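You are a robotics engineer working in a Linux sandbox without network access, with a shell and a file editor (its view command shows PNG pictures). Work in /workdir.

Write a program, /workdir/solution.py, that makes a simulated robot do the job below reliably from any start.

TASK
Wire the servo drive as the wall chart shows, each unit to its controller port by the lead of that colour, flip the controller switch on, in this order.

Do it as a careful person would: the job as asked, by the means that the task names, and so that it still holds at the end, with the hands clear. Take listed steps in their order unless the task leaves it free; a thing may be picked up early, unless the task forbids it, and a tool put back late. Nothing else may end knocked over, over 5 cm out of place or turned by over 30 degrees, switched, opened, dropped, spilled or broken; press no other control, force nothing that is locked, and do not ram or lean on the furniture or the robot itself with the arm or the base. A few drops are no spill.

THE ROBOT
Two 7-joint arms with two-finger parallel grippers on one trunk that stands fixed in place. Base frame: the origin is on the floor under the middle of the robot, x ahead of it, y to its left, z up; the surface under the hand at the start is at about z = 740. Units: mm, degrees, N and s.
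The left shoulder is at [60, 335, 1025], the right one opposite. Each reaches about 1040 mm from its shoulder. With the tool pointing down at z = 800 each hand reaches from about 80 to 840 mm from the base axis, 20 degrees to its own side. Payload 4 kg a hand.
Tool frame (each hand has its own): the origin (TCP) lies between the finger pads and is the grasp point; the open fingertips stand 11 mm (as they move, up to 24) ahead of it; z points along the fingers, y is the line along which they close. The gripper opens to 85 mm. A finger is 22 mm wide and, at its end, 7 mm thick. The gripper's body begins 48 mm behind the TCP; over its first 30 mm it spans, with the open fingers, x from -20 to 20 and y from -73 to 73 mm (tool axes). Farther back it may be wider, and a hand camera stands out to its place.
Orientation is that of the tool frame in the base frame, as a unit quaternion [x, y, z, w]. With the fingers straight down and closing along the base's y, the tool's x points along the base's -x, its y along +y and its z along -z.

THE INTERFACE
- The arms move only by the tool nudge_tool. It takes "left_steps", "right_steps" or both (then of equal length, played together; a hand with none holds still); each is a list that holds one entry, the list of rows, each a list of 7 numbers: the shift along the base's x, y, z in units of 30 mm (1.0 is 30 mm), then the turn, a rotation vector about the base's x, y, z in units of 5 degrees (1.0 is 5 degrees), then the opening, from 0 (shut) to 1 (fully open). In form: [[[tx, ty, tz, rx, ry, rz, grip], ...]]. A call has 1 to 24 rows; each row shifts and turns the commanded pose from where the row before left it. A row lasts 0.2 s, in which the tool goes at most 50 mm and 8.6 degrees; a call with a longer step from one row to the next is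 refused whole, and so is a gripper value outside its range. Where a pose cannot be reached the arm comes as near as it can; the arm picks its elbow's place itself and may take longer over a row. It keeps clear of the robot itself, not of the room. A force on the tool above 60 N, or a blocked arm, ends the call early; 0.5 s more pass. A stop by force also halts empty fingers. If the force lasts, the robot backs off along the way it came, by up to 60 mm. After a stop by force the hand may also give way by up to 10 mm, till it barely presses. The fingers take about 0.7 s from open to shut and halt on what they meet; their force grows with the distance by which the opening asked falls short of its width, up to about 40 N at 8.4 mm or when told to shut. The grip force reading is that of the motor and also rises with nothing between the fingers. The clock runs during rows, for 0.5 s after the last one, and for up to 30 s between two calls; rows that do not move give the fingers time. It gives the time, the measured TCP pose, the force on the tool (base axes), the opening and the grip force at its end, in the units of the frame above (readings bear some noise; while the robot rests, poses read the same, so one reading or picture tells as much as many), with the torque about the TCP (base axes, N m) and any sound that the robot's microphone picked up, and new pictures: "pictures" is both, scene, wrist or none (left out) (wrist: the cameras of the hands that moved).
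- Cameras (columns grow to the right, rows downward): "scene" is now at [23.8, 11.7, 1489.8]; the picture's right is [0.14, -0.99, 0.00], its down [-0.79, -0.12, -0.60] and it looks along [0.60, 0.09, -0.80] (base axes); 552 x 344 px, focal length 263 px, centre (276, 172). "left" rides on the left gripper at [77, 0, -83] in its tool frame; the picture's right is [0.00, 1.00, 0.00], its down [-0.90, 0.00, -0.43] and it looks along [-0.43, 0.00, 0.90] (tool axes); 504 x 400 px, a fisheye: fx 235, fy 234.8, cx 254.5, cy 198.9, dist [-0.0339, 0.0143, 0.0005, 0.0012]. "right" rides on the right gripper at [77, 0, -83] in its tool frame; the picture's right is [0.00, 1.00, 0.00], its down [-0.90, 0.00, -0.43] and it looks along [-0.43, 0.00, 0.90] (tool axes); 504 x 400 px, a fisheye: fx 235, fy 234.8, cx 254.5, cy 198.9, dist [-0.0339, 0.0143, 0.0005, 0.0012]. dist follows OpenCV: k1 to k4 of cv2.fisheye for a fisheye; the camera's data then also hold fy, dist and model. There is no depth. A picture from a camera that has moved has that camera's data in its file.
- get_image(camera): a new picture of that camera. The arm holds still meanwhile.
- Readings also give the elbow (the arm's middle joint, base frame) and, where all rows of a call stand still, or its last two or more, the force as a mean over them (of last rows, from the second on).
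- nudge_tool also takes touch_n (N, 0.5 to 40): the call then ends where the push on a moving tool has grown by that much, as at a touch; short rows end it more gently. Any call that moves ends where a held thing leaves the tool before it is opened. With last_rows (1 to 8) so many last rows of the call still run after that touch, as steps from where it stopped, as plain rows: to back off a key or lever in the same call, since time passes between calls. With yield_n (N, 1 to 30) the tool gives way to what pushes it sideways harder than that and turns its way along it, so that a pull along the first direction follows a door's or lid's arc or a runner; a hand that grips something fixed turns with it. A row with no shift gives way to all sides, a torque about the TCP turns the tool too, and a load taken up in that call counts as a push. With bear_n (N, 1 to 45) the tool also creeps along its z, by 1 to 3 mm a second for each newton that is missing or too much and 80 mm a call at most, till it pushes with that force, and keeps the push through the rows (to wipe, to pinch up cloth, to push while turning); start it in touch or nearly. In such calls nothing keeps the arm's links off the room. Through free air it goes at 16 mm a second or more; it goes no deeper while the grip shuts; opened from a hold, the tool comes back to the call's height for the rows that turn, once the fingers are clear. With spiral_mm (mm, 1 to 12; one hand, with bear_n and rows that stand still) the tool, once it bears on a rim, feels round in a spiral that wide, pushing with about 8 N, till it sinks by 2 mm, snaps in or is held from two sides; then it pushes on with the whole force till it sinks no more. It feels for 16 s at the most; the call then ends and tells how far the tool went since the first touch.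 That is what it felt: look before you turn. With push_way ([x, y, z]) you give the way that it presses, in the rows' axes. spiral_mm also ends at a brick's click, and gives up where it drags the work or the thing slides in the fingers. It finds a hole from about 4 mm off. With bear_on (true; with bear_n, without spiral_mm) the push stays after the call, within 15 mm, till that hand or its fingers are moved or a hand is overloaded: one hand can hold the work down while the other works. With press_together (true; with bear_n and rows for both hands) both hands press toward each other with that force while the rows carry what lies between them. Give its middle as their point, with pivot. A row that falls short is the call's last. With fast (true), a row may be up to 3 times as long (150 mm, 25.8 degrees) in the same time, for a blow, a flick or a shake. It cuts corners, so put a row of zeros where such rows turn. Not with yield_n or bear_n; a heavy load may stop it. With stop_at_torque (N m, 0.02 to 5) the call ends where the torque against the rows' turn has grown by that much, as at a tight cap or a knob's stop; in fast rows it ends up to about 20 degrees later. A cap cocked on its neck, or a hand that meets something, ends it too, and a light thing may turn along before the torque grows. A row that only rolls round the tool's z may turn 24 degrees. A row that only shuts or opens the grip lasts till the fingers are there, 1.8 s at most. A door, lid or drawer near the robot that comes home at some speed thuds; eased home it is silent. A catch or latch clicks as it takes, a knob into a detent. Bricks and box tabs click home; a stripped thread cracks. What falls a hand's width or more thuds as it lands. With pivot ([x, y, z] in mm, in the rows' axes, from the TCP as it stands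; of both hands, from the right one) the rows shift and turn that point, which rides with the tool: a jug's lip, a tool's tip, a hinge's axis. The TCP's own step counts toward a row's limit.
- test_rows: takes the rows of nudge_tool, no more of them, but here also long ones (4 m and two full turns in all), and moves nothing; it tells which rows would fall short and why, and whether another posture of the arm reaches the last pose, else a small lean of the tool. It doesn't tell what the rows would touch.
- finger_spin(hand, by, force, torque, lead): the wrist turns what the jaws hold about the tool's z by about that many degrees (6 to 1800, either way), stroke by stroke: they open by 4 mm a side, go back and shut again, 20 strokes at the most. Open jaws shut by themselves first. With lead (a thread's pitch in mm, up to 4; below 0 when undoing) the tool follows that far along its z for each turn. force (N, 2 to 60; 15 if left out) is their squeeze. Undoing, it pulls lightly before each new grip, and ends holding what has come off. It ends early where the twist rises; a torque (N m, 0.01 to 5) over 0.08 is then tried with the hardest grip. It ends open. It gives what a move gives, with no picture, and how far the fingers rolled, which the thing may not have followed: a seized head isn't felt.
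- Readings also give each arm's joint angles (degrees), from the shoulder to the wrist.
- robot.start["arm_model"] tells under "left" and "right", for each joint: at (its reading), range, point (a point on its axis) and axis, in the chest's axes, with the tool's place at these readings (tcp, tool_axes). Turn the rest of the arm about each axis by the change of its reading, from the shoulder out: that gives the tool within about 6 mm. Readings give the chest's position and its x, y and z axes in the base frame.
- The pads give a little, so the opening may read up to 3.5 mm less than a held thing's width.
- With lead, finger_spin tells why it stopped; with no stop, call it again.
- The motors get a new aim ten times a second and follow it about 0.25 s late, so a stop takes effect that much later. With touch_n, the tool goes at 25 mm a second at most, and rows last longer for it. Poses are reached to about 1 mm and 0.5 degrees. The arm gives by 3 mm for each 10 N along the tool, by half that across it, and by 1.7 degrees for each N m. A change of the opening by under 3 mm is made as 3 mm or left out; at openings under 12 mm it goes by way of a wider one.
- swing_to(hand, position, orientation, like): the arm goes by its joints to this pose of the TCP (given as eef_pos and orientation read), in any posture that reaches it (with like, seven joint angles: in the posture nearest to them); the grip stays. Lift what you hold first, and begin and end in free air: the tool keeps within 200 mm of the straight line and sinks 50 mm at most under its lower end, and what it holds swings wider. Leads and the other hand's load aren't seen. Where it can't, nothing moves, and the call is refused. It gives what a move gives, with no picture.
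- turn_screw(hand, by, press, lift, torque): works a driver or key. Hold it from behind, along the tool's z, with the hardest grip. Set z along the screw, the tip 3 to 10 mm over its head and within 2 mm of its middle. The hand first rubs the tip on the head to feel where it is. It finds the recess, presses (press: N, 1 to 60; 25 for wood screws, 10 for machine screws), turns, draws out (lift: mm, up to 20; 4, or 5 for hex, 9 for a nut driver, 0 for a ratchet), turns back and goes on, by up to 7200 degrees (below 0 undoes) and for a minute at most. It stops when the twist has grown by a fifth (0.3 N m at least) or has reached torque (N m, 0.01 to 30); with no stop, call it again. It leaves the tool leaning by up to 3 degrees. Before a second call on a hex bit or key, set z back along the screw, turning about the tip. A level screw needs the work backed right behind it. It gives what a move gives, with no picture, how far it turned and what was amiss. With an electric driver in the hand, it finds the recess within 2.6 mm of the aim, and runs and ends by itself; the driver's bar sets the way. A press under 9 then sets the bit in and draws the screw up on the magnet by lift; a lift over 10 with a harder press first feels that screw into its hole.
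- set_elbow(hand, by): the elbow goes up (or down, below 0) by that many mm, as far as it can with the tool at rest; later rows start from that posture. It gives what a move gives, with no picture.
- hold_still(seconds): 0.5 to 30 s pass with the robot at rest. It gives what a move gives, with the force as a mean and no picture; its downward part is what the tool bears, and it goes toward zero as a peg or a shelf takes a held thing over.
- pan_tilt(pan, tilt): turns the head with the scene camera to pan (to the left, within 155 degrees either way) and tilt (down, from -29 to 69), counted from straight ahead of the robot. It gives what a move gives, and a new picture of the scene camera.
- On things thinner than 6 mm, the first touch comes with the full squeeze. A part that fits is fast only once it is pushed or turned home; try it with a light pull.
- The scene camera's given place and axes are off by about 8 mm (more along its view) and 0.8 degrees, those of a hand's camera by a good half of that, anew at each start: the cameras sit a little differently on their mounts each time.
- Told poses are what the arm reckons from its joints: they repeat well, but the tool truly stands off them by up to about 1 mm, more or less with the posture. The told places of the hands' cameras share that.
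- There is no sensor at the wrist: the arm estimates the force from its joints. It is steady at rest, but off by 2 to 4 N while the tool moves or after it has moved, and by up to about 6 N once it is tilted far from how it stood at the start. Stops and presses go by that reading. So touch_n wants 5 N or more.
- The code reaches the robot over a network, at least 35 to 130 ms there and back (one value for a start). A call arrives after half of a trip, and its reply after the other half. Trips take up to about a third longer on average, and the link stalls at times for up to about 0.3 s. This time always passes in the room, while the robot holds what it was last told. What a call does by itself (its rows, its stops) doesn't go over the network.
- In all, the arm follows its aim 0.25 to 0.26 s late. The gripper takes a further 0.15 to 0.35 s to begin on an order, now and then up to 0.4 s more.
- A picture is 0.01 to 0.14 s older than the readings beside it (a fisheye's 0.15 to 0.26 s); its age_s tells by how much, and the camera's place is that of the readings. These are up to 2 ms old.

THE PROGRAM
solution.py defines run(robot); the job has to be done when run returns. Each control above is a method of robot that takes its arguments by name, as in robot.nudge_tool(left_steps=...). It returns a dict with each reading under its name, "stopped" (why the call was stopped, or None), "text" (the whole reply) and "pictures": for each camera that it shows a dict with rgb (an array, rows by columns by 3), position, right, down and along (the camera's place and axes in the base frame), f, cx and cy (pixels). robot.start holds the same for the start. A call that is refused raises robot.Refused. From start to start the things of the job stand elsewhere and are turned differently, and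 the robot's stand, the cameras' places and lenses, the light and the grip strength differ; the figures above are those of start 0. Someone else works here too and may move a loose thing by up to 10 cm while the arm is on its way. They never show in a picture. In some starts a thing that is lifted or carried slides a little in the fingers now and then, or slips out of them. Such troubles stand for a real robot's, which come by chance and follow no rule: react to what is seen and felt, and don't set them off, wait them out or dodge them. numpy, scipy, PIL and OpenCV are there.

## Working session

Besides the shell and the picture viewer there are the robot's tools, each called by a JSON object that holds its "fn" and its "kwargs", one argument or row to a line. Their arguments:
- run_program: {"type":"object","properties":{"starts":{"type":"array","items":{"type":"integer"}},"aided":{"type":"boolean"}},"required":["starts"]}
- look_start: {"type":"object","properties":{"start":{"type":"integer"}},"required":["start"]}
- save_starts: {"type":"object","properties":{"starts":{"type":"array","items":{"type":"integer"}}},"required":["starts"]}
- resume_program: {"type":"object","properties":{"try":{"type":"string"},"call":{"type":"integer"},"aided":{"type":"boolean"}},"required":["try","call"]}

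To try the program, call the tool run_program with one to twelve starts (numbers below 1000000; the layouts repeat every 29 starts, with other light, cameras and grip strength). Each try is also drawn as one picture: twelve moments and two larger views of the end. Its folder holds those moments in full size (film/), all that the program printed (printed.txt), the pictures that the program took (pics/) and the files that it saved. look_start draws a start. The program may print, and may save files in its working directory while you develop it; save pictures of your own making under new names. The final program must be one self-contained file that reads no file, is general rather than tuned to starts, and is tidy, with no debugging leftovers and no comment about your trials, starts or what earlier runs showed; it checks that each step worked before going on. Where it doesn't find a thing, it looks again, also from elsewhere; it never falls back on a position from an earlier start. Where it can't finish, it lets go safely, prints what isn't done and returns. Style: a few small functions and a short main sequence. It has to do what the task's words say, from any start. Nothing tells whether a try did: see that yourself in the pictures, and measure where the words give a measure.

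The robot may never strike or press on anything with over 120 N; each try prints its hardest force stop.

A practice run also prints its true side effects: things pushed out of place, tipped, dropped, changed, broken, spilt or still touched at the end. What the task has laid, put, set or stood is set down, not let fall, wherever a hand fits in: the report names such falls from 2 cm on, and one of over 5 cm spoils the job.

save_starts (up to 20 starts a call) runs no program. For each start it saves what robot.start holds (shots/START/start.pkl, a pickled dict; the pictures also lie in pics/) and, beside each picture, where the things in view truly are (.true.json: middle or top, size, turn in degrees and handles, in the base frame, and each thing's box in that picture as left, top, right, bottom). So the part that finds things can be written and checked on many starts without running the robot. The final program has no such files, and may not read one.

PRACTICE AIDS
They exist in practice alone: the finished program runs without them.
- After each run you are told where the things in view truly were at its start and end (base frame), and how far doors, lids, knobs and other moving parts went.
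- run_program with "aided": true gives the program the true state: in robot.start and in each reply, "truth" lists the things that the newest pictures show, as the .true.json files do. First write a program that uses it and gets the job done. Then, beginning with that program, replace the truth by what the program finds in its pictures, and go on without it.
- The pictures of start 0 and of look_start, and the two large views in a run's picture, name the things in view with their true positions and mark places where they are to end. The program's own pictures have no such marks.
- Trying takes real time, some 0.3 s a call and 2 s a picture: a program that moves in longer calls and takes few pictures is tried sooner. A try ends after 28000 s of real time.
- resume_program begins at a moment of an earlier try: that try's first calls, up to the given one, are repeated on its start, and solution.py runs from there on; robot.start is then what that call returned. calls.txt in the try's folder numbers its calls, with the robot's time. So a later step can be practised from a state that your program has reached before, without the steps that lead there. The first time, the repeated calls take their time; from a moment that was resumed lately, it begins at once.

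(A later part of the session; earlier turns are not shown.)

{"fn": "run_program", "kwargs": {
  "starts": [135,136,138,116,117,118,119,120,121,122,123,124],
  "aided": false
}}

```text
start 135: the program ran to its end; ended at 2285 s after 1908 calls; force stops 0; side effects: none; picture: runs/019_start135/film.png
truly, at the start (base frame, mm): black lead middle [453.0, -56.0, 743.0]; black plug middle [594.0, -75.0, 748.0], turned -118.0 degrees; black plug middle [541.0, -170.0, 748.0], turned -121.0 degrees; yellow lead middle [475.0, 223.0, 743.0]; yellow plug middle [593.0, 304.0, 748.0], turned -78.0 degrees; yellow plug middle [616.0, 197.0, 748.0], turned -78.0 degrees; blue lead middle [403.0, 68.0, 743.0]; blue plug middle [521.0, 132.0, 747.0], turned -84.0 degrees; blue plug middle [534.0, 26.0, 747.0], turned -91.0 degrees; green lead middle [416.0, -288.0, 743.0]; green plug middle [547.0, -257.0, 747.0], turned -101.0 degrees; green plug middle [526.0, -365.0, 747.0], turned -101.0 degrees; red lead middle [511.0, -67.0, 744.0]; red plug middle [634.0, -18.0, 747.0], turned -98.0 degrees; red plug middle [631.0, -130.0, 747.0], turned -93.0 degrees; controller switch middle [715.0, -40.0, 848.0], turned to 0.0 degrees (shut 0.0, open 90.0)
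truly, at the end (base frame, mm): black lead middle [549.0, 162.0, 760.0]; black plug middle [677.0, 220.0, 786.0], turned -90.0 degrees; black plug middle [677.0, 100.0, 786.0], turned -90.0 degrees; yellow lead middle [571.0, 207.0, 764.0]; yellow plug middle [677.0, 355.0, 786.0], turned -90.0 degrees; yellow plug middle [677.0, 60.0, 786.0], turned -90.0 degrees; blue lead middle [575.0, -72.0, 767.0]; blue plug middle [668.0, -165.0, 786.0], turned -90.0 degrees; blue plug middle [668.0, 20.0, 786.0], turned -90.0 degrees; green lead middle [594.0, -149.0, 771.0]; green plug middle [666.0, -20.0, 786.0], turned -89.0 degrees; green plug middle [667.0, -270.0, 785.0], turned -90.0 degrees; red lead middle [574.0, -198.0, 761.0]; red plug middle [667.0, -60.0, 786.0], turned -92.0 degrees; red plug middle [667.0, -352.0, 786.0], turned -90.0 degrees; controller switch middle [715.0, -40.0, 848.0], turned to 90.0 degrees (shut 0.0, open 90.0)
truly, parts that move: controller switch turns from 0 (shut) to 90 (open) degrees: 0 at the start, 0 to 90 on the way, 90 at the end
346 the black plug has no room round it
409 the black plug has no room round it
468 the black plug has no room round it
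961 the red plug has no room round it
1022 the red plug has no room round it
1082 the red plug has no room round it
1144 the red plug has no room round it
1307 the blue plug has no room round it
1438 the blue plug has no room round it
1572 the black plug has no room round it
1634 the black plug has no room round it
1694 the black plug has no room round it
1755 the black plug has no room round it

start 136: the program ran to its end; ended at 1939 s after 1510 calls; force stops 0; side effects: none; picture: runs/019_start136/film.png
truly, at the start (base frame, mm): black lead middle [382.0, -99.0, 743.0]; black plug middle [518.0, -51.0, 748.0], turned -95.0 degrees; black plug middle [511.0, -161.0, 748.0], turned -94.0 degrees; yellow lead middle [320.0, 301.0, 742.0]; yellow plug middle [459.0, 338.0, 748.0], turned -98.0 degrees; yellow plug middle [444.0, 229.0, 748.0], turned -98.0 degrees; blue lead middle [432.0, 159.0, 744.0]; blue plug middle [567.0, 192.0, 747.0], turned -105.0 degrees; blue plug middle [538.0, 86.0, 747.0], turned -105.0 degrees; green lead middle [343.0, -114.0, 744.0]; green plug middle [477.0, -112.0, 747.0], turned -110.0 degrees; green plug middle [433.0, -211.0, 747.0], turned -115.0 degrees; red lead middle [424.0, 79.0, 743.0]; red plug middle [550.0, 127.0, 747.0], turned -94.0 degrees; red plug middle [543.0, 17.0, 747.0], turned -94.0 degrees; controller switch middle [665.0, 10.0, 848.0], turned to 0.0 degrees (shut 0.0, open 90.0)
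truly, at the end (base frame, mm): black lead middle [514.0, 243.0, 762.0]; black plug middle [627.0, 270.0, 786.0], turned -90.0 degrees; black plug middle [627.0, 150.0, 786.0], turned -90.0 degrees; yellow lead middle [519.0, 257.0, 766.0]; yellow plug middle [627.0, 405.0, 786.0], turned -90.0 degrees; yellow plug middle [627.0, 110.0, 786.0], turned -90.0 degrees; blue lead middle [505.0, -38.0, 760.0]; blue plug middle [618.0, 70.0, 786.0], turned -90.0 degrees; blue plug middle [618.0, -115.0, 786.0], turned -90.0 degrees; green lead middle [511.0, -90.0, 762.0]; green plug middle [617.0, 30.0, 785.0], turned -90.0 degrees; green plug middle [617.0, -220.0, 786.0], turned -90.0 degrees; red lead middle [521.0, -155.0, 760.0]; red plug middle [617.0, -10.0, 785.0], turned -90.0 degrees; red plug middle [617.0, -302.0, 786.0], turned -90.0 degrees; controller switch middle [665.0, 10.0, 848.0], turned to 90.0 degrees (shut 0.0, open 90.0)
truly, parts that move: controller switch turns from 0 (shut) to 90 (open) degrees: 0 at the start, 0 to 90 on the way, 90 at the end
364 the black plug has no room round it
428 the black plug has no room round it
788 the green plug has no room round it
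934 the red plug has no room round it
1086 the red plug has no room round it
1308 the fingers met something on their way down

start 138: the program ran to its end; ended at 1343 s after 1032 calls; force stops 0; side effects: none; picture: runs/019_start138/film.png
truly, at the start (base frame, mm): black lead middle [437.0, -227.0, 743.0]; black plug middle [560.0, -152.0, 748.0], turned -81.0 degrees; black plug middle [577.0, -261.0, 748.0], turned -81.0 degrees; yellow lead middle [483.0, 226.0, 743.0]; yellow plug middle [611.0, 293.0, 748.0], turned -85.0 degrees; yellow plug middle [620.0, 183.0, 748.0], turned -85.0 degrees; blue lead middle [355.0, 55.0, 740.0]; blue plug middle [481.0, 105.0, 747.0], turned -93.0 degrees; blue plug middle [476.0, -5.0, 748.0], turned -92.0 degrees; green lead middle [455.0, -386.0, 743.0]; green plug middle [564.0, -308.0, 747.0], turned -79.0 degrees; green plug middle [586.0, -416.0, 747.0], turned -79.0 degrees; red lead middle [495.0, 8.0, 743.0]; red plug middle [614.0, 69.0, 747.0], turned -87.0 degrees; red plug middle [620.0, -40.0, 747.0], turned -87.0 degrees; controller switch middle [715.0, -90.0, 848.0], turned to 0.0 degrees (shut 0.0, open 90.0)
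truly, at the end (base frame, mm): black lead middle [549.0, 99.0, 759.0]; black plug middle [677.0, 170.0, 786.0], turned -90.0 degrees; black plug middle [677.0, 50.0, 786.0], turned -90.0 degrees; yellow lead middle [569.0, 158.0, 767.0]; yellow plug middle [677.0, 305.0, 786.0], turned -90.0 degrees; yellow plug middle [677.0, 10.0, 786.0], turned -90.0 degrees; blue lead middle [551.0, -120.0, 761.0]; blue plug middle [668.0, -30.0, 786.0], turned -90.0 degrees; blue plug middle [668.0, -215.0, 785.0], turned -90.0 degrees; green lead middle [569.0, -217.0, 764.0]; green plug middle [667.0, -70.0, 786.0], turned -90.0 degrees; green plug middle [667.0, -320.0, 786.0], turned -90.0 degrees; red lead middle [570.0, -252.0, 765.0]; red plug middle [667.0, -110.0, 786.0], turned -90.0 degrees; red plug middle [667.0, -402.0, 785.0], turned -90.0 degrees; controller switch middle [715.0, -90.0, 848.0], turned to 90.0 degrees (shut 0.0, open 90.0)
truly, parts that move: controller switch turns from 0 (shut) to 90 (open) degrees: 0 at the start, 0 to 90 on the way, 90 at the end

start 116: the program ran to its end; ended at 1451 s after 1160 calls; force stops 0; side effects: none; picture: runs/019_start116/film.png
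truly, at the start (base frame, mm): black lead middle [460.0, -147.0, 745.0]; black plug middle [588.0, -84.0, 748.0], turned -86.0 degrees; black plug middle [597.0, -192.0, 748.0], turned -89.0 degrees; yellow lead middle [444.0, 310.0, 743.0]; yellow plug middle [587.0, 309.0, 748.0], turned -113.0 degrees; yellow plug middle [544.0, 208.0, 748.0], turned -113.0 degrees; blue lead middle [437.0, -3.0, 744.0]; blue plug middle [513.0, 112.0, 748.0], turned -55.0 degrees; blue plug middle [570.0, 16.0, 747.0], turned -59.0 degrees; green lead middle [493.0, -141.0, 743.0]; green plug middle [626.0, -134.0, 747.0], turned -111.0 degrees; green plug middle [587.0, -237.0, 747.0], turned -110.0 degrees; red lead middle [481.0, 16.0, 744.0]; red plug middle [606.0, 74.0, 747.0], turned -89.0 degrees; red plug middle [600.0, -39.0, 747.0], turned -84.0 degrees; controller switch middle [715.0, -40.0, 848.0], turned to 0.0 degrees (shut 0.0, open 90.0)
truly, at the end (base frame, mm): black lead middle [549.0, 151.0, 759.0]; black plug middle [677.0, 220.0, 786.0], turned -90.0 degrees; black plug middle [677.0, 100.0, 786.0], turned -90.0 degrees; yellow lead middle [570.0, 208.0, 766.0]; yellow plug middle [677.0, 355.0, 786.0], turned -90.0 degrees; yellow plug middle [677.0, 60.0, 786.0], turned -90.0 degrees; blue lead middle [592.0, -105.0, 768.0]; blue plug middle [668.0, -165.0, 786.0], turned -90.0 degrees; blue plug middle [668.0, 20.0, 786.0], turned -88.0 degrees; green lead middle [562.0, -145.0, 758.0]; green plug middle [667.0, -20.0, 786.0], turned -90.0 degrees; green plug middle [667.0, -270.0, 785.0], turned -90.0 degrees; red lead middle [570.0, -208.0, 765.0]; red plug middle [667.0, -60.0, 785.0], turned -90.0 degrees; red plug middle [667.0, -352.0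, 786.0], turned -90.0 degrees; controller switch middle [715.0, -40.0, 848.0], turned to 90.0 degrees (shut 0.0, open 90.0)
truly, parts that move: controller switch turns from 0 (shut) to 90 (open) degrees: 0 at the start, 0 to 90 on the way, 90 at the end
872 the blue plug did not go in

start 117: the program ran to its end; ended at 1319 s after 996 calls; force stops 0; side effects: none; picture: runs/019_start117/film.png
truly, at the start (base frame, mm): black lead middle [489.0, -58.0, 743.0]; black plug middle [613.0, 15.0, 748.0], turned -82.0 degrees; black plug middle [628.0, -94.0, 748.0], turned -82.0 degrees; yellow lead middle [397.0, 514.0, 743.0]; yellow plug middle [537.0, 485.0, 748.0], turned -124.0 degrees; yellow plug middle [475.0, 394.0, 748.0], turned -124.0 degrees; blue lead middle [404.0, 177.0, 744.0]; blue plug middle [532.0, 235.0, 747.0], turned -82.0 degrees; blue plug middle [525.0, 125.0, 747.0], turned -91.0 degrees; green lead middle [410.0, -243.0, 743.0]; green plug middle [500.0, -144.0, 747.0], turned -66.0 degrees; green plug middle [544.0, -245.0, 747.0], turned -66.0 degrees; red lead middle [449.0, 112.0, 743.0]; red plug middle [573.0, 164.0, 747.0], turned -91.0 degrees; red plug middle [571.0, 54.0, 747.0], turned -91.0 degrees; controller switch middle [715.0, 60.0, 848.0], turned to 0.0 degrees (shut 0.0, open 90.0)
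truly, at the end (base frame, mm): black lead middle [549.0, 253.0, 759.0]; black plug middle [677.0, 320.0, 786.0], turned -90.0 degrees; black plug middle [677.0, 200.0, 786.0], turned -90.0 degrees; yellow lead middle [570.0, 308.0, 766.0]; yellow plug middle [677.0, 455.0, 786.0], turned -90.0 degrees; yellow plug middle [677.0, 160.0, 786.0], turned -90.0 degrees; blue lead middle [551.0, 28.0, 761.0]; blue plug middle [668.0, 120.0, 785.0], turned -90.0 degrees; blue plug middle [668.0, -65.0, 786.0], turned -90.0 degrees; green lead middle [565.0, -61.0, 762.0]; green plug middle [666.0, 80.0, 785.0], turned -90.0 degrees; green plug middle [667.0, -170.0, 786.0], turned -90.0 degrees; red lead middle [572.0, -99.0, 761.0]; red plug middle [667.0, 40.0, 786.0], turned -89.0 degrees; red plug middle [667.0, -252.0, 786.0], turned -90.0 degrees; controller switch middle [715.0, 60.0, 848.0], turned to 89.9 degrees (shut 0.0, open 90.0)
truly, parts that move: controller switch turns from 0 (shut) to 90 (open) degrees: 0 at the start, 0 to 90 on the way, 89.9 at the end
453 the red plug has no room round it

start 118: the program ran to its end; ended at 1278 s after 979 calls; force stops 0; side effects: none; picture: runs/019_start118/film.png
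truly, at the start (base frame, mm): black lead middle [424.0, -171.0, 743.0]; black plug middle [566.0, -152.0, 748.0], turned -105.0 degrees; black plug middle [538.0, -258.0, 748.0], turned -105.0 degrees; yellow lead middle [360.0, 341.0, 743.0]; yellow plug middle [503.0, 325.0, 748.0], turned -119.0 degrees; yellow plug middle [450.0, 229.0, 748.0], turned -119.0 degrees; blue lead middle [331.0, -11.0, 743.0]; blue plug middle [450.0, 55.0, 747.0], turned -84.0 degrees; blue plug middle [459.0, -54.0, 748.0], turned -88.0 degrees; green lead middle [448.0, -338.0, 743.0]; green plug middle [581.0, -330.0, 747.0], turned -111.0 degrees; green plug middle [543.0, -433.0, 747.0], turned -111.0 degrees; red lead middle [427.0, -32.0, 743.0]; red plug middle [547.0, 27.0, 747.0], turned -88.0 degrees; red plug middle [551.0, -83.0, 747.0], turned -88.0 degrees; controller switch middle [665.0, -90.0, 848.0], turned to 0.0 degrees (shut 0.0, open 90.0)
truly, at the end (base frame, mm): black lead middle [499.0, 103.0, 759.0]; black plug middle [627.0, 170.0, 786.0], turned -90.0 degrees; black plug middle [627.0, 50.0, 786.0], turned -90.0 degrees; yellow lead middle [520.0, 158.0, 767.0]; yellow plug middle [627.0, 305.0, 786.0], turned -90.0 degrees; yellow plug middle [627.0, 10.0, 786.0], turned -90.0 degrees; blue lead middle [502.0, -122.0, 761.0]; blue plug middle [618.0, -30.0, 786.0], turned -90.0 degrees; blue plug middle [618.0, -215.0, 786.0], turned -90.0 degrees; green lead middle [515.0, -211.0, 763.0]; green plug middle [617.0, -70.0, 786.0], turned -90.0 degrees; green plug middle [617.0, -320.0, 786.0], turned -90.0 degrees; red lead middle [523.0, -249.0, 761.0]; red plug middle [617.0, -110.0, 786.0], turned -90.0 degrees; red plug middle [617.0,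 -402.0, 786.0], turned -90.0 degrees; controller switch middle [665.0, -90.0, 848.0], turned to 90.0 degrees (shut 0.0, open 90.0)
truly, parts that move: controller switch turns from 0 (shut) to 90 (open) degrees: 0 at the start, 0 to 90 on the way, 90 at the end

start 119: the program ran to its end; ended at 2162 s after 1691 calls; force stops 0; side effects: none; picture: runs/019_start119/film.png
truly, at the start (base frame, mm): black lead middle [420.0, -264.0, 743.0]; black plug middle [536.0, -182.0, 748.0], turned -78.0 degrees; black plug middle [561.0, -289.0, 748.0], turned -77.0 degrees; yellow lead middle [394.0, 172.0, 743.0]; yellow plug middle [526.0, 229.0, 748.0], turned -89.0 degrees; yellow plug middle [527.0, 119.0, 748.0], turned -89.0 degrees; blue lead middle [360.0, -8.0, 743.0]; blue plug middle [483.0, 48.0, 747.0], turned -89.0 degrees; blue plug middle [484.0, -62.0, 747.0], turned -89.0 degrees; green lead middle [362.0, -413.0, 743.0]; green plug middle [468.0, -332.0, 747.0], turned -77.0 degrees; green plug middle [493.0, -439.0, 747.0], turned -77.0 degrees; red lead middle [399.0, -176.0, 744.0]; red plug middle [521.0, -124.0, 747.0], turned -90.0 degrees; red plug middle [521.0, -234.0, 747.0], turned -90.0 degrees; controller switch middle [665.0, -140.0, 848.0], turned to 0.0 degrees (shut 0.0, open 90.0)
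truly, at the end (base frame, mm): black lead middle [499.0, 58.0, 759.0]; black plug middle [627.0, 120.0, 786.0], turned -90.0 degrees; black plug middle [627.0, 0.0, 786.0], turned -90.0 degrees; yellow lead middle [519.0, 108.0, 767.0]; yellow plug middle [627.0, 255.0, 786.0], turned -90.0 degrees; yellow plug middle [627.0, -40.0, 786.0], turned -90.0 degrees; blue lead middle [578.0, -114.0, 760.0]; blue plug middle [618.0, -80.0, 785.0], turned -90.0 degrees; blue plug middle [618.0, -265.0, 786.0], turned -90.0 degrees; green lead middle [511.0, -248.0, 759.0]; green plug middle [617.0, -120.0, 785.0], turned -90.0 degrees; green plug middle [617.0, -370.0, 785.0], turned -90.0 degrees; red lead middle [520.0, -304.0, 767.0]; red plug middle [617.0, -452.0, 785.0], turned 90.0 degrees; red plug middle [617.0, -160.0, 785.0], turned 90.0 degrees; controller switch middle [665.0, -140.0, 848.0], turned to 90.0 degrees (shut 0.0, open 90.0)
truly, parts that move: controller switch turns from 0 (shut) to 90 (open) degrees: 0 at the start, 0 to 90 on the way, 90 at the end
518 the fingers met something on their way down
674 the red plug has no room round it
736 the red plug has no room round it
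798 the red plug has no room round it
860 the red plug has no room round it
921 the red plug has no room round it
984 the blue plug has no room round it
1299 the black plug did not go in
1339 the black plug has no room round it
1472 the fingers met something on their way down

start 120: the program ran to its end; ended at 1619 s after 1311 calls; force stops 0; side effects: none; picture: runs/019_start120/film.png
truly, at the start (base frame, mm): black lead middle [451.0, -160.0, 743.0]; black plug middle [566.0, -75.0, 748.0], turned -76.0 degrees; black plug middle [592.0, -182.0, 748.0], turned -76.0 degrees; yellow lead middle [403.0, 301.0, 743.0]; yellow plug middle [521.0, 382.0, 748.0], turned -78.0 degrees; yellow plug middle [544.0, 275.0, 748.0], turned -78.0 degrees; blue lead middle [396.0, 150.0, 744.0]; blue plug middle [532.0, 147.0, 748.0], turned -116.0 degrees; blue plug middle [485.0, 47.0, 747.0], turned -115.0 degrees; green lead middle [344.0, -176.0, 738.0]; green plug middle [476.0, -156.0, 748.0], turned -105.0 degrees; green plug middle [446.0, -262.0, 747.0], turned -105.0 degrees; red lead middle [500.0, 116.0, 743.0]; red plug middle [633.0, 101.0, 747.0], turned -121.0 degrees; red plug middle [577.0, 7.0, 747.0], turned -121.0 degrees; controller switch middle [715.0, -40.0, 848.0], turned to 0.0 degrees (shut 0.0, open 90.0)
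truly, at the end (base frame, mm): black lead middle [550.0, 149.0, 760.0]; black plug middle [677.0, 220.0, 786.0], turned -90.0 degrees; black plug middle [677.0, 100.0, 786.0], turned -90.0 degrees; yellow lead middle [569.0, 208.0, 767.0]; yellow plug middle [677.0, 355.0, 786.0], turned -90.0 degrees; yellow plug middle [677.0, 60.0, 786.0], turned -90.0 degrees; blue lead middle [552.0, -68.0, 768.0]; blue plug middle [668.0, 20.0, 786.0], turned -89.0 degrees; blue plug middle [668.0, -164.0, 786.0], turned -90.0 degrees; green lead middle [630.0, -93.0, 786.0]; green plug middle [666.0, -20.0, 785.0], turned -90.0 degrees; green plug middle [666.0, -268.0, 786.0], turned -94.0 degrees; red lead middle [595.0, -177.0, 771.0]; red plug middle [667.0, -60.0, 786.0], turned -91.0 degrees; red plug middle [667.0, -351.0, 786.0], turned -91.0 degrees; controller switch middle [715.0, -40.0, 848.0], turned to 90.0 degrees (shut 0.0, open 90.0)
truly, parts that move: controller switch turns from 0 (shut) to 90 (open) degrees: 0 at the start, 0 to 90 on the way, 90 at the end
212 the black plug has no room round it
850 no hand can carry the blue plug all the way
858 the fingers met something on their way down
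892 no hand can carry the blue plug all the way
900 the fingers met something on their way down
942 the blue plug has no room round it

start 121: the program ran to its end; ended at 1372 s after 1116 calls; force stops 0; side effects: none; picture: runs/019_start121/film.png
truly, at the start (base frame, mm): black lead middle [413.0, -192.0, 743.0]; black plug middle [544.0, -136.0, 748.0], turned -89.0 degrees; black plug middle [546.0, -246.0, 748.0], turned -89.0 degrees; yellow lead middle [347.0, 188.0, 743.0]; yellow plug middle [482.0, 238.0, 748.0], turned -92.0 degrees; yellow plug middle [478.0, 128.0, 748.0], turned -92.0 degrees; blue lead middle [395.0, 55.0, 744.0]; blue plug middle [532.0, 83.0, 747.0], turned -103.0 degrees; blue plug middle [500.0, -27.0, 747.0], turned -101.0 degrees; green lead middle [394.0, -335.0, 743.0]; green plug middle [523.0, -300.0, 747.0], turned -99.0 degrees; green plug middle [506.0, -408.0, 747.0], turned -99.0 degrees; red lead middle [403.0, -45.0, 743.0]; red plug middle [517.0, 30.0, 747.0], turned -82.0 degrees; red plug middle [530.0, -79.0, 747.0], turned -83.0 degrees; controller switch middle [665.0, -90.0, 848.0], turned to 0.0 degrees (shut 0.0, open 90.0)
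truly, at the end (base frame, mm): black lead middle [499.0, 104.0, 759.0]; black plug middle [627.0, 170.0, 786.0], turned -90.0 degrees; black plug middle [627.0, 50.0, 786.0], turned -90.0 degrees; yellow lead middle [520.0, 158.0, 767.0]; yellow plug middle [627.0, 305.0, 786.0], turned -90.0 degrees; yellow plug middle [627.0, 10.0, 786.0], turned -90.0 degrees; blue lead middle [502.0, -121.0, 761.0]; blue plug middle [618.0, -30.0, 786.0], turned -90.0 degrees; blue plug middle [618.0, -215.0, 786.0], turned -90.0 degrees; green lead middle [515.0, -211.0, 763.0]; green plug middle [617.0, -70.0, 786.0], turned -90.0 degrees; green plug middle [617.0, -320.0, 785.0], turned -90.0 degrees; red lead middle [522.0, -250.0, 761.0]; red plug middle [617.0, -110.0, 786.0], turned -90.0 degrees; red plug middle [617.0, -402.0, 786.0], turned -90.0 degrees; controller switch middle [665.0, -90.0, 848.0], turned to 90.0 degrees (shut 0.0, open 90.0)
truly, parts that move: controller switch turns from 0 (shut) to 90 (open) degrees: 0 at the start, 0 to 90 on the way, 90 at the end
546 the red plug has no room round it

start 122: the program ran to its end; ended at 1348 s after 1033 calls; force stops 0; side effects: none; picture: runs/019_start122/film.png
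truly, at the start (base frame, mm): black lead middle [436.0, -142.0, 744.0]; black plug middle [561.0, -76.0, 748.0], turned -90.0 degrees; black plug middle [574.0, -185.0, 748.0], turned -88.0 degrees; yellow lead middle [338.0, 393.0, 743.0]; yellow plug middle [481.0, 398.0, 748.0], turned -111.0 degrees; yellow plug middle [442.0, 295.0, 748.0], turned -111.0 degrees; blue lead middle [432.0, 134.0, 744.0]; blue plug middle [568.0, 126.0, 747.0], turned -118.0 degrees; blue plug middle [516.0, 27.0, 747.0], turned -115.0 degrees; green lead middle [414.0, -148.0, 746.0]; green plug middle [551.0, -142.0, 747.0], turned -105.0 degrees; green plug middle [506.0, -243.0, 747.0], turned -112.0 degrees; red lead middle [405.0, 47.0, 743.0]; red plug middle [535.0, 79.0, 747.0], turned -105.0 degrees; red plug middle [514.0, -29.0, 747.0], turned -101.0 degrees; controller switch middle [665.0, -40.0, 848.0], turned to 0.0 degrees (shut 0.0, open 90.0)
truly, at the end (base frame, mm): black lead middle [499.0, 149.0, 759.0]; black plug middle [627.0, 220.0, 786.0], turned -90.0 degrees; black plug middle [627.0, 100.0, 786.0], turned -90.0 degrees; yellow lead middle [520.0, 208.0, 766.0]; yellow plug middle [627.0, 355.0, 786.0], turned -90.0 degrees; yellow plug middle [627.0, 60.0, 786.0], turned -90.0 degrees; blue lead middle [502.0, -72.0, 762.0]; blue plug middle [618.0, 20.0, 786.0], turned -90.0 degrees; blue plug middle [618.0, -165.0, 786.0], turned -90.0 degrees; green lead middle [511.0, -145.0, 760.0]; green plug middle [617.0, -20.0, 786.0], turned -90.0 degrees; green plug middle [617.0, -270.0, 786.0], turned -90.0 degrees; red lead middle [520.0, -205.0, 764.0]; red plug middle [617.0, -60.0, 786.0], turned -90.0 degrees; red plug middle [617.0, -352.0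, 786.0], turned -90.0 degrees; controller switch middle [665.0, -40.0, 848.0], turned to 90.0 degrees (shut 0.0, open 90.0)
truly, parts that move: controller switch turns from 0 (shut) to 90 (open) degrees: 0 at the start, 0 to 90 on the way, 90 at the end
480 the red plug has no room round it

start 123: the program ran to its end; ended at 1478 s after 1171 calls; force stops 0; side effects: none; picture: runs/019_start123/film.png
truly, at the start (base frame, mm): black lead middle [478.0, -129.0, 745.0]; black plug middle [613.0, -79.0, 748.0], turned -95.0 degrees; black plug middle [603.0, -188.0, 748.0], turned -95.0 degrees; yellow lead middle [445.0, 301.0, 743.0]; yellow plug middle [558.0, 389.0, 748.0], turned -75.0 degrees; yellow plug middle [587.0, 282.0, 748.0], turned -75.0 degrees; blue lead middle [471.0, 18.0, 744.0]; blue plug middle [553.0, 123.0, 747.0], turned -57.0 degrees; blue plug middle [605.0, 34.0, 747.0], turned -64.0 degrees; green lead middle [404.0, -244.0, 743.0]; green plug middle [522.0, -180.0, 747.0], turned -86.0 degrees; green plug middle [530.0, -290.0, 747.0], turned -86.0 degrees; red lead middle [505.0, -78.0, 743.0]; red plug middle [629.0, -25.0, 747.0], turned -87.0 degrees; red plug middle [627.0, -133.0, 747.0], turned -91.0 degrees; controller switch middle [715.0, -40.0, 848.0], turned to 0.0 degrees (shut 0.0, open 90.0)
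truly, at the end (base frame, mm): black lead middle [552.0, 144.0, 760.0]; black plug middle [677.0, 220.0, 786.0], turned -90.0 degrees; black plug middle [677.0, 100.0, 786.0], turned -90.0 degrees; yellow lead middle [569.0, 208.0, 767.0]; yellow plug middle [677.0, 355.0, 786.0], turned -90.0 degrees; yellow plug middle [677.0, 60.0, 786.0], turned -90.0 degrees; blue lead middle [551.0, -73.0, 762.0]; blue plug middle [668.0, 20.0, 786.0], turned -90.0 degrees; blue plug middle [668.0, -165.0, 785.0], turned -90.0 degrees; green lead middle [561.0, -145.0, 760.0]; green plug middle [667.0, -20.0, 786.0], turned -90.0 degrees; green plug middle [667.0, -270.0, 785.0], turned -90.0 degrees; red lead middle [612.0, -206.0, 776.0]; red plug middle [667.0, -352.0, 786.0], turned -89.0 degrees; red plug middle [667.0, -60.0, 786.0], turned -91.0 degrees; controller switch middle [715.0, -40.0, 848.0], turned to 90.0 degrees (shut 0.0, open 90.0)
truly, parts that move: controller switch turns from 0 (shut) to 90 (open) degrees: 0 at the start, 0 to 90 on the way, 90 at the end
425 the green plug has no room round it

start 124: the program ran to its end; ended at 1721 s after 1340 calls; force stops 0; side effects: none; picture: runs/019_start124/film.png
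truly, at the start (base frame, mm): black lead middle [392.0, -129.0, 744.0]; black plug middle [526.0, -77.0, 748.0], turned -92.0 degrees; black plug middle [523.0, -187.0, 748.0], turned -95.0 degrees; yellow lead middle [400.0, 251.0, 744.0]; yellow plug middle [488.0, 365.0, 748.0], turned -60.0 degrees; yellow plug middle [542.0, 269.0, 748.0], turned -61.0 degrees; blue lead middle [415.0, 133.0, 745.0]; blue plug middle [552.0, 119.0, 747.0], turned -120.0 degrees; blue plug middle [490.0, 17.0, 747.0], turned -121.0 degrees; green lead middle [449.0, -162.0, 743.0]; green plug middle [583.0, -148.0, 747.0], turned -108.0 degrees; green plug middle [546.0, -252.0, 747.0], turned -106.0 degrees; red lead middle [411.0, 19.0, 743.0]; red plug middle [536.0, 71.0, 747.0], turned -95.0 degrees; red plug middle [530.0, -39.0, 747.0], turned -93.0 degrees; controller switch middle [665.0, -40.0, 848.0], turned to 0.0 degrees (shut 0.0, open 90.0)
truly, at the end (base frame, mm): black lead middle [499.0, 155.0, 758.0]; black plug middle [627.0, 220.0, 786.0], turned -90.0 degrees; black plug middle [627.0, 100.0, 786.0], turned -90.0 degrees; yellow lead middle [525.0, 198.0, 767.0]; yellow plug middle [627.0, 355.0, 786.0], turned -90.0 degrees; yellow plug middle [627.0, 60.0, 786.0], turned -90.0 degrees; blue lead middle [558.0, -18.0, 786.0]; blue plug middle [618.0, 20.0, 786.0], turned -90.0 degrees; blue plug middle [618.0, -165.0, 785.0], turned -90.0 degrees; green lead middle [511.0, -146.0, 760.0]; green plug middle [617.0, -20.0, 785.0], turned -90.0 degrees; green plug middle [617.0, -270.0, 786.0], turned -90.0 degrees; red lead middle [519.0, -203.0, 764.0]; red plug middle [617.0, -60.0, 785.0], turned -92.0 degrees; red plug middle [617.0, -352.0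, 785.0], turned -90.0 degrees; controller switch middle [665.0, -40.0, 848.0], turned to 90.0 degrees (shut 0.0, open 90.0)
truly, parts that move: controller switch turns from 0 (shut) to 90 (open) degrees: 0 at the start, 0 to 90 on the way, 90 at the end
446 the red plug has no room round it
679 the blue plug has no room round it
743 the blue plug has no room round it
803 the blue plug has no room round it
940 the blue plug has no room round it
1374 the yellow plug has no room round it
```

View /workdir/runs/019_start119/film.png

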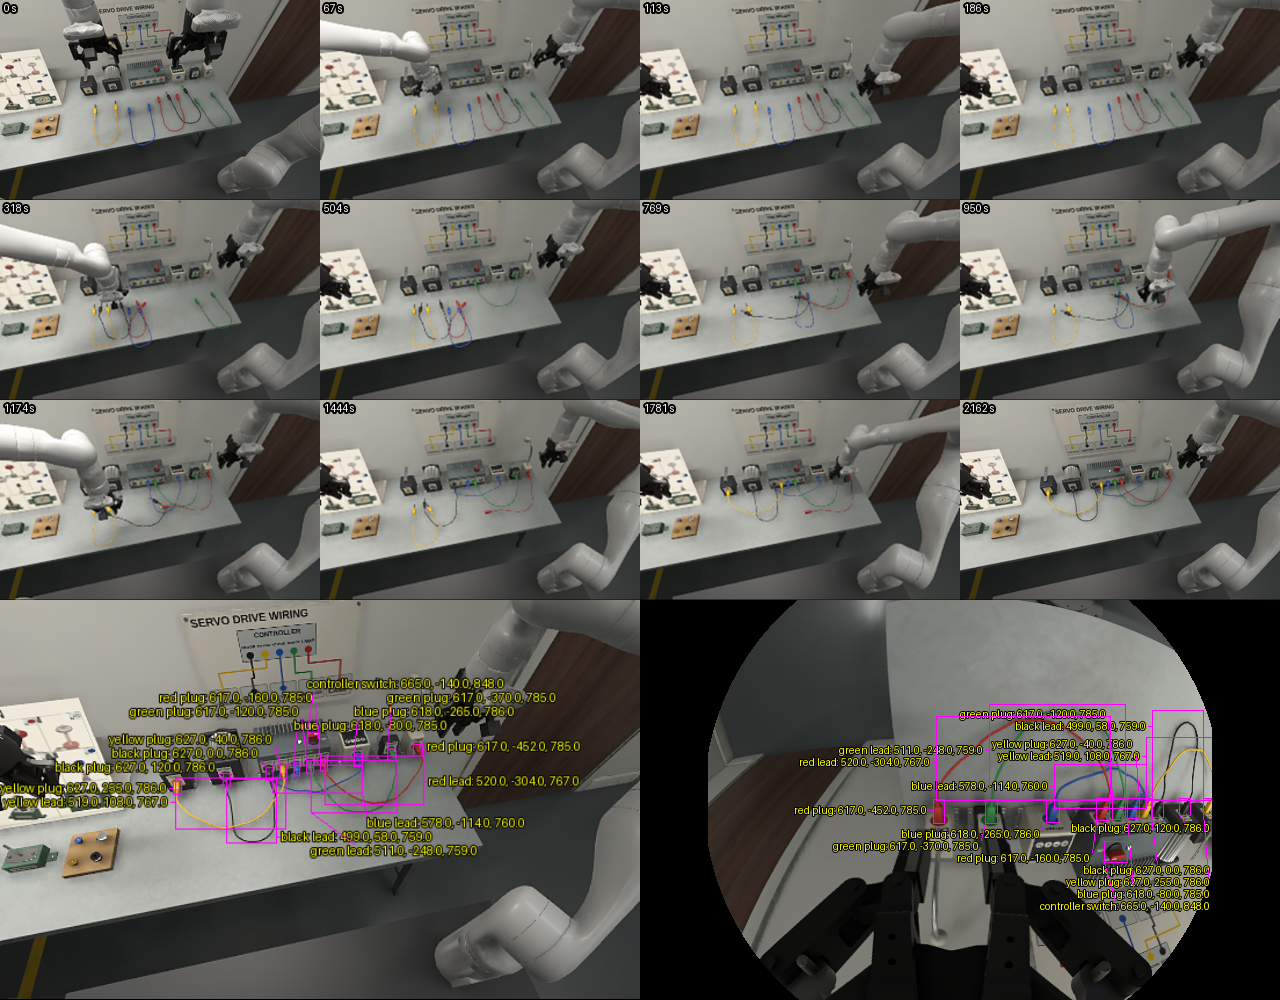

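```bash
cd /workdir; W=190 ./lg 019_start135 | grep -vE 'aim|insert|push_home|finger_offset|still_seated|descend|inspect' | cut -c1-190 | head -120
```

```text
 1 11.1 SWING left [ -65.6 35.5 -82.6 100.7 -139.3 -67.8 -25.8] None
 2 25.7 SWING right [ -65.4 35.8 -82.9 100.6 -138.9 -68.5 -26.5] None
 58 81.5 MOUNT left [-0.771, 4.578, -7.927, 0.186, -0.228, -0.337] SOCKETS [682.2 786. ] [-270.7 -20.5 -359.3 -60.7 -165.6 19.5 99.6 221. 59.7 355.5]
 58 81.5 MOUNT right [6.262, 1.197, 2.977, -0.379, 0.183, 0.078] SOCKETS [681. 786.] [-270.3 -20.9 -352.5 -60.9 -165.8 19. 99.4 219.4 58.9 355.6]
 94 114.8 SURVEY 58 94 green -156,-325,6/-11 -135,-217,7/-11 | red -51,-90,7/-3 -47,22,8/-8 | blue -150,66,7/-1 -163,173,8/6 | black -150,-125,5/-31 -96,-31,5/-28 | yellow -75,235,8/12 -98,3
 94 114.8 > lay (yellow[583.1 302.4 748.6] yaw 12 pitch 0.6 [583.1 371. 0. ] 14 ())
 105 126.2 < plug_grasp (yellow[582.4 302.3 748. ] yaw 13 pitch 0.0 14) ([-7. 0. 20.] 30)
 150 178.3 SURVEY 114 150 green -156,-325,6/-11 -135,-217,7/-11 | red -52,-89,8/-3 -48,22,8/-8 | blue -150,66,8/-1 -163,173,8/6 | black -150,-125,5/-31 -96,-30,6/-29 | yellow -74,237,8/-6 -9
 150 178.3 > lay (yellow[606.8 196.3 748.3] yaw -6 pitch 1.2 [582.1 261. 0. ] 20)
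 161 189.8 < plug_grasp (yellow[606.2 196.4 748. ] yaw -6 pitch 0.0 20) ([-7. 0. 20.] 30)
 206 240.9 SURVEY 170 206 green -156,-325,6/-11 -135,-217,7/-11 | red -52,-89,8/-3 -48,22,8/-8 | blue -150,66,7/-1 -163,173,7/6 | black -150,-125,5/-30 -96,-30,6/-28 | yellow -100,301,8/3 -9
 206 240.9 > lay (black[584.7 -71.3 745.7] yaw -28 pitch 0.9 [584.7 282. 0. ] 14 ([511. 455.5 825. ]))
 217 254.1 < plug_grasp (black[585.2 -70.7 748. ] yaw -29 pitch 0.0 14) ([-7. 0. 20.] 30)
 263 333.1 SURVEY 227 263 green -155,-325,7/-11 -135,-217,7/-11 | red -88,26,8/-42 -132,55,10/-46 | blue -141,108,7/-1 -163,175,7/-12 | black -196,90,9/-87 -100,344,7/-12 | yellow -100,301,8
 263 333.1 > lay (black[485.1 49. 749.3] yaw -87 pitch -3.8 [580.6 174.1 0. ] 20)
 274 345.9 ! plug_grasp the black plug has no room round it
 274 345.9 ! lay the black plug has no room round it
 274 345.9 > fish (black way[484. 72.9 754. ]..[556.6 308.7 749.6])
 319 395.1 SURVEY 283 319 green -156,-325,6/-11 -135,-217,7/-11 | red -87,23,8/-43 -131,49,9/-26 | blue -141,108,9/3 -169,166,9/-10 | black -203,69,8/-64 -101,344,7/-12 | yellow -100,301,9/4
 319 395.1 > lay (black[478.2 28.2 748.2] yaw -64 pitch -4.3 [580.3 165.1 0. ] 26)
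 330 408.6 ! plug_grasp the black plug has no room round it
 330 408.6 ! lay the black plug has no room round it
 330 408.6 > fish (black way[467.8 49.7 736.8]..[556.5 308.7 750. ])
 375 456.3 SURVEY 339 375 green -156,-325,6/-11 -135,-217,7/-11 | red -89,25,8/-45 -138,46,8/-19 | blue -138,112,7/-3 -166,175,7/-18 | black -202,160,9/-24 -102,340,8/-7 | yellow -100,301,9/
 375 456.3 > lay (black[479.2 119.1 748.7] yaw -24 pitch 0.0 [579.2 174.4 0. ] 32)
 386 468.2 ! plug_grasp the black plug has no room round it
 386 468.2 ! lay the black plug has no room round it
 386 468.2 > fish (black way[457.3 128.7 747.2]..[555.9 301.7 750.1])
 431 515.8 SURVEY 395 431 green -156,-325,6/-11 -135,-217,7/-11 | red -88,0,8/-61 -127,31,8/-22 | blue -113,104,8/0 -147,186,7/-10 | black -155,136,5/-28 -122,325,8/-2 | yellow -100,302,9/4 
 431 515.8 > lay (black[526. 94.7 745.5] yaw -28 pitch -1.3 [558.6 185.6 0. ] 38)
 442 527.5 < plug_grasp (black[526.7 94.6 748. ] yaw -28 pitch 0.0 38) ([-11. 0. 23.5] 23)
 488 581.9 SURVEY 452 488 green -156,-325,6/-11 -135,-217,7/-11 | red -123,34,8/-76 -85,58,11/-100 | blue -113,103,7/-1 -146,187,8/-11 | black -120,226,8/3 -122,326,8/-6 | yellow -100,302,9/
 488 581.9 > lay (red[596.3 16.9 751. ] yaw -100 pitch 4.6 [596.3 129.1 0. ] 14 ())
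 499 594.8 < plug_grasp (red[597.1 16.3 749.1] yaw -97 pitch -3.8 14) ([-7. 0. 20.] 30)
 544 650.5 SURVEY 508 544 green -156,-325,6/-11 -135,-217,7/-11 | red -123,35,8/-77 -67,165,9/-14 | blue -113,103,7/-1 -147,187,7/-8 | black -120,226,6/10 -123,326,8/-6 | yellow -100,302,9/4
 544 650.5 > lay (red[557.9 -6. 747.9] yaw -77 pitch 6.3 [614.2 19.1 0. ] 20)
 555 662.9 < plug_grasp (red[558.8 -5.7 747.5] yaw -75 pitch 0.0 20) ([-7. 0. 20.] 30)
 600 714.7 SURVEY 564 600 green -156,-325,6/-11 -136,-217,7/-11 | red -82,59,7/-10 -47,164,8/-11 | blue -114,103,7/-1 -146,187,8/-6 | black -119,223,7/20 -123,326,8/-7 | yellow -100,301,10/4
 600 714.7 > plug_in (green[ 545.5 -257.9 746.8] yaw -11 pitch -0.2 1 14)
 610 724.6 < plug_grasp (green[ 545.4 -257.5 747.5] yaw -11 pitch 0.0 14) ([-7. 0. 20.] 30)
 661 790.4 SURVEY 626 661 green -151,-307,6/-78 | red -82,59,8/-10 -47,164,8/-11 | blue -114,103,7/-1 -147,187,8/-6 | black -118,224,6/20 -123,326,7/-7 | yellow -100,302,9/4 -98,411,9/14
 661 790.4 > plug_in (green[ 530.5 -347.5 745.7] yaw -78 pitch 1.9 0 20)
 672 802.1 < plug_grasp (green[ 530.4 -348.1 747.5] yaw -77 pitch 0.0 20) ([-7. 0. 20.] 30)
 722 864.0 SURVEY 687 722 red -81,59,8/-10 -46,164,8/-11 | blue -113,103,7/-1 -146,187,8/-6 | black -118,224,6/20 -123,326,8/-7 | yellow -100,301,10/4 -98,410,10/14
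 722 864.0 > plug_in (red[599.6 18.2 747.6] yaw -10 pitch 1.1 0 14)
 733 876.9 < plug_grasp (red[598.4 18.2 747.5] yaw -10 pitch 0.0 14) ([-7. 0. 20.] 30)
 784 948.9 SURVEY 749 784 red -64,76,10/76 | blue -119,2,7/-15 -80,3,7/-35 | black -90,34,11/75 -123,310,7/28 | yellow -100,300,9/8 -98,411,9/14
 784 948.9 > plug_in (red[617. 34.8 750.4] yaw 76 pitch -1.1 1 20)
 795 961.1 ! plug_grasp the red plug has no room round it
 795 961.1 ! plug_in the red plug has no room round it
 795 961.1 > fish (red way[611.2 11.5 754.2]..[ 645.8 -353.6 785.5])
 840 1010.0 SURVEY 804 840 red -78,15,14/59 | blue -94,-55,8/-54 -137,-38,7/-30 | black -100,-9,10/64 -132,303,9/69 | yellow -98,296,9/24 -98,410,10/14
 840 1010.0 > plug_in (red[602.8 -26.2 753.7] yaw 59 pitch -13.1 1 26)
 851 1022.1 ! plug_grasp the red plug has no room round it
 851 1022.1 ! plug_in the red plug has no room round it
 851 1022.1 > fish (red way[590.7 -46.2 764.7]..[ 650.8 -353.5 784.7])
 896 1069.1 SURVEY 860 896 red -80,3,15/55 | blue -102,-64,8/-57 -141,-45,7/-35 | black -103,-19,10/62 -132,303,9/69 | yellow -98,296,9/24 -98,410,9/14
 896 1069.1 > plug_in (red[600.8 -37.9 754.6] yaw 55 pitch -11.4 1 32)
 907 1081.7 ! plug_grasp the red plug has no room round it
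 907 1081.7 ! plug_in the red plug has no room round it
 907 1081.7 > fish (red way[587.5 -57.2 761.6]..[ 651.5 -351.5 786. ])
 952 1130.9 SURVEY 916 952 red -83,3,14/60 | blue -102,-64,9/-59 -141,-46,8/-34 | black -104,-21,10/66 -132,304,9/68 | yellow -98,296,9/24 -98,411,10/14
 952 1130.9 > plug_in (red[598.2 -38.1 754.1] yaw 60 pitch -8.5 1 38)
 963 1143.7 ! plug_grasp the red plug has no room round it
 963 1143.7 ! plug_in the red plug has no room round it
 963 1143.7 > fish (red way[586.2 -58.5 758.7]..[ 649.9 -352.5 786.1])
1008 1191.3 SURVEY 972 1008 red -80,-2,14/55 | blue -102,-63,9/-59 -141,-46,8/-33 | black -102,-24,9/61 -132,303,10/69 | yellow -98,296,9/24 -98,410,10/14
1008 1191.3 > plug_in (red[601.2 -43.4 753.7] yaw 55 pitch -10.0 1 44)
1019 1204.3 < plug_grasp (red[602.7 -42.1 750.7] yaw 57 pitch -11.0 44) ([-7. 0. 23.5] 30)
1093 1295.9 SURVEY 1058 1093 blue -102,-63,7/-59 -141,-46,7/-34 | black -52,-44,6/24 -132,303,9/69 | yellow -98,296,8/24 -98,411,9/14
1093 1295.9 > plug_in (blue[539.9 -86.4 747. ] yaw -34 pitch -0.3 1 14)
1104 1306.6 ! plug_grasp the blue plug has no room round it
1104 1306.6 ! plug_in the blue plug has no room round it
1104 1306.6 > fish (blue way[519.9 -73.1 746.2]..[566.9 -81.8 744.2])
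1149 1354.3 SURVEY 1113 1149 blue -101,-61,8/-62 -180,-12,8/-21 | black -51,-44,6/22 -132,303,8/69 | yellow -98,296,8/24 -98,411,9/14
1149 1354.3 > plug_in (blue[500.6 -53.2 748.3] yaw -21 pitch 3.1 1 20)
1160 1365.9 < plug_grasp (blue[501. -53.6 747.5] yaw -21 pitch 0.0 20) ([-7. 0. 20.] 23)
1210 1427.0 SURVEY 1175 1210 blue -101,-62,8/-61 | black -51,-44,7/23 -132,303,9/69 | yellow -98,296,8/24 -98,411,9/14
1210 1427.0 > plug_in (blue[ 579.8 -102.5 748. ] yaw -61 pitch -7.2 0 26)
1221 1437.8 ! plug_grasp the blue plug has no room round it
1221 1437.8 ! plug_in the blue plug has no room round it
1221 1437.8 > fish (blue way[568.4 -81.6 746. ]..[645. 18.7 785.2])
1266 1486.4 SURVEY 1230 1266 blue -96,34,6/-59 | black -51,-44,6/23 -132,304,9/69 | yellow -98,296,8/23 -98,411,9/14
1266 1486.4 > plug_in (blue[584.9 -6.8 746.5] yaw -59 pitch -0.3 0 32)
1277 1497.4 < plug_grasp (blue[585.2 -7.9 747.5] yaw -60 pitch 0.0 32) ([-7. 0. 20.] 30)
1328 1562.2 SURVEY 1293 1328 black -50,-44,5/23 -132,304,9/68 | yellow -98,295,8/23 -97,411,9/14
1328 1562.2 > plug_in (black[631.4 -85. 744.7] yaw 23 pitch -3.1 0 14)
1338 1572.3 ! plug_grasp the black plug has no room round it
1338 1572.3 ! plug_in the black plug has no room round it
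1338 1572.3 > fish (black way[609.3 -94.4 759.1]..[542.9 251.3 744.5])
1384 1623.5 SURVEY 1348 1384 black -77,-47,8/-15 -132,304,9/69 | yellow -98,296,8/23 -98,411,9/14
1384 1623.5 > plug_in (black[603.9 -87.8 748. ] yaw -15 pitch 0.0 0 20)
1394 1633.8 ! plug_grasp the black plug has no room round it
1394 1633.8 ! plug_in the black plug has no room round it
1394 1633.8 > fish (black way[580.7 -81.8 756.7]..[537. 239.8 750.3])
1440 1685.3 SURVEY 1404 1440 black -136,-26,7/-29 -132,304,9/68 | yellow -98,296,8/23 -98,411,9/14
1440 1685.3 > plug_in (black[548.9 262.8 748.7] yaw 68 pitch 5.4 1 26)
1450 1693.8 ! plug_grasp the black plug has no room round it
1450 1693.8 ! plug_in the black plug has no room round it
1450 1693.8 > fish (black way[540. 240.7 749.6]..[523.7 -55.4 746. ])
1495 1742.7 SURVEY 1459 1495 black -136,-26,7/-28 -125,214,8/7 | yellow -99,191,8/-17 -98,411,9/14
1495 1742.7 > plug_in (black[544.9 -66.4 746.9] yaw -28 pitch 5.7 0 32)
1506 1754.7 ! plug_grasp the black plug has no room round it
1506 1754.7 ! plug_in the black plug has no room round it
1506 1754.7 > fish (black way[523.9 -55.1 746.3]..[532.9 171.1 747.2])
1552 1808.5 SURVEY 1516 1552 black -182,40,6/5 -124,214,8/9 | yellow -99,190,8/-16 -98,411,9/14
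1552 1808.5 > plug_in (black[499.4 -0.9 745.8] yaw 5 pitch 2.7 0 38)
1562 1818.6 < plug_grasp (black[500.4 -0.3 748. ] yaw 6 pitch 0.0 38) ([-7. 0. 20.] 30)
1613 1883.2 SURVEY 1578 1613 black -128,219,7/-11 | yellow -99,191,8/-17 -98,411,9/14
1613 1883.2 > plug_in (black[552.6 178.4 747.2] yaw -11 pitch -2.2 1 44)
1624 1893.8 < plug_grasp (black[553.8 177.8 748. ] yaw -11 pitch 0.0 44) ([-11. 0. 23.5] 30)
1680 1961.6 SURVEY 1645 1680 yellow -100,191,7/-25 -98,410,9/14
1680 1961.6 > plug_in (yellow[583.3 369.5 749.2] yaw 14 pitch 0.5 1 14)
1691 1971.3 < plug_grasp (yellow[583. 369.5 748. ] yaw 14 pitch 0.0 14) ([-7. 0. 20.] 30)
1743 2032.7 SURVEY 1708 1743 yellow -100,191,7/-27
1743 2032.7 > plug_in (yellow[581. 150.1 747.4] yaw -27 pitch -1.2 0 20)
1754 2043.8 < plug_grasp (yellow[580.9 150.2 748. ] yaw -27 pitch 0.0 20) ([-7. 0. 20.] 30)
1770 2077.6 > check_seats ()
1883 2252.1 < find_knob () ([712.2 -41.1 856. ] 1.2)
1883 2252.1 > turn_knob ([712.2 -41.1 856. ] 1.2)
```

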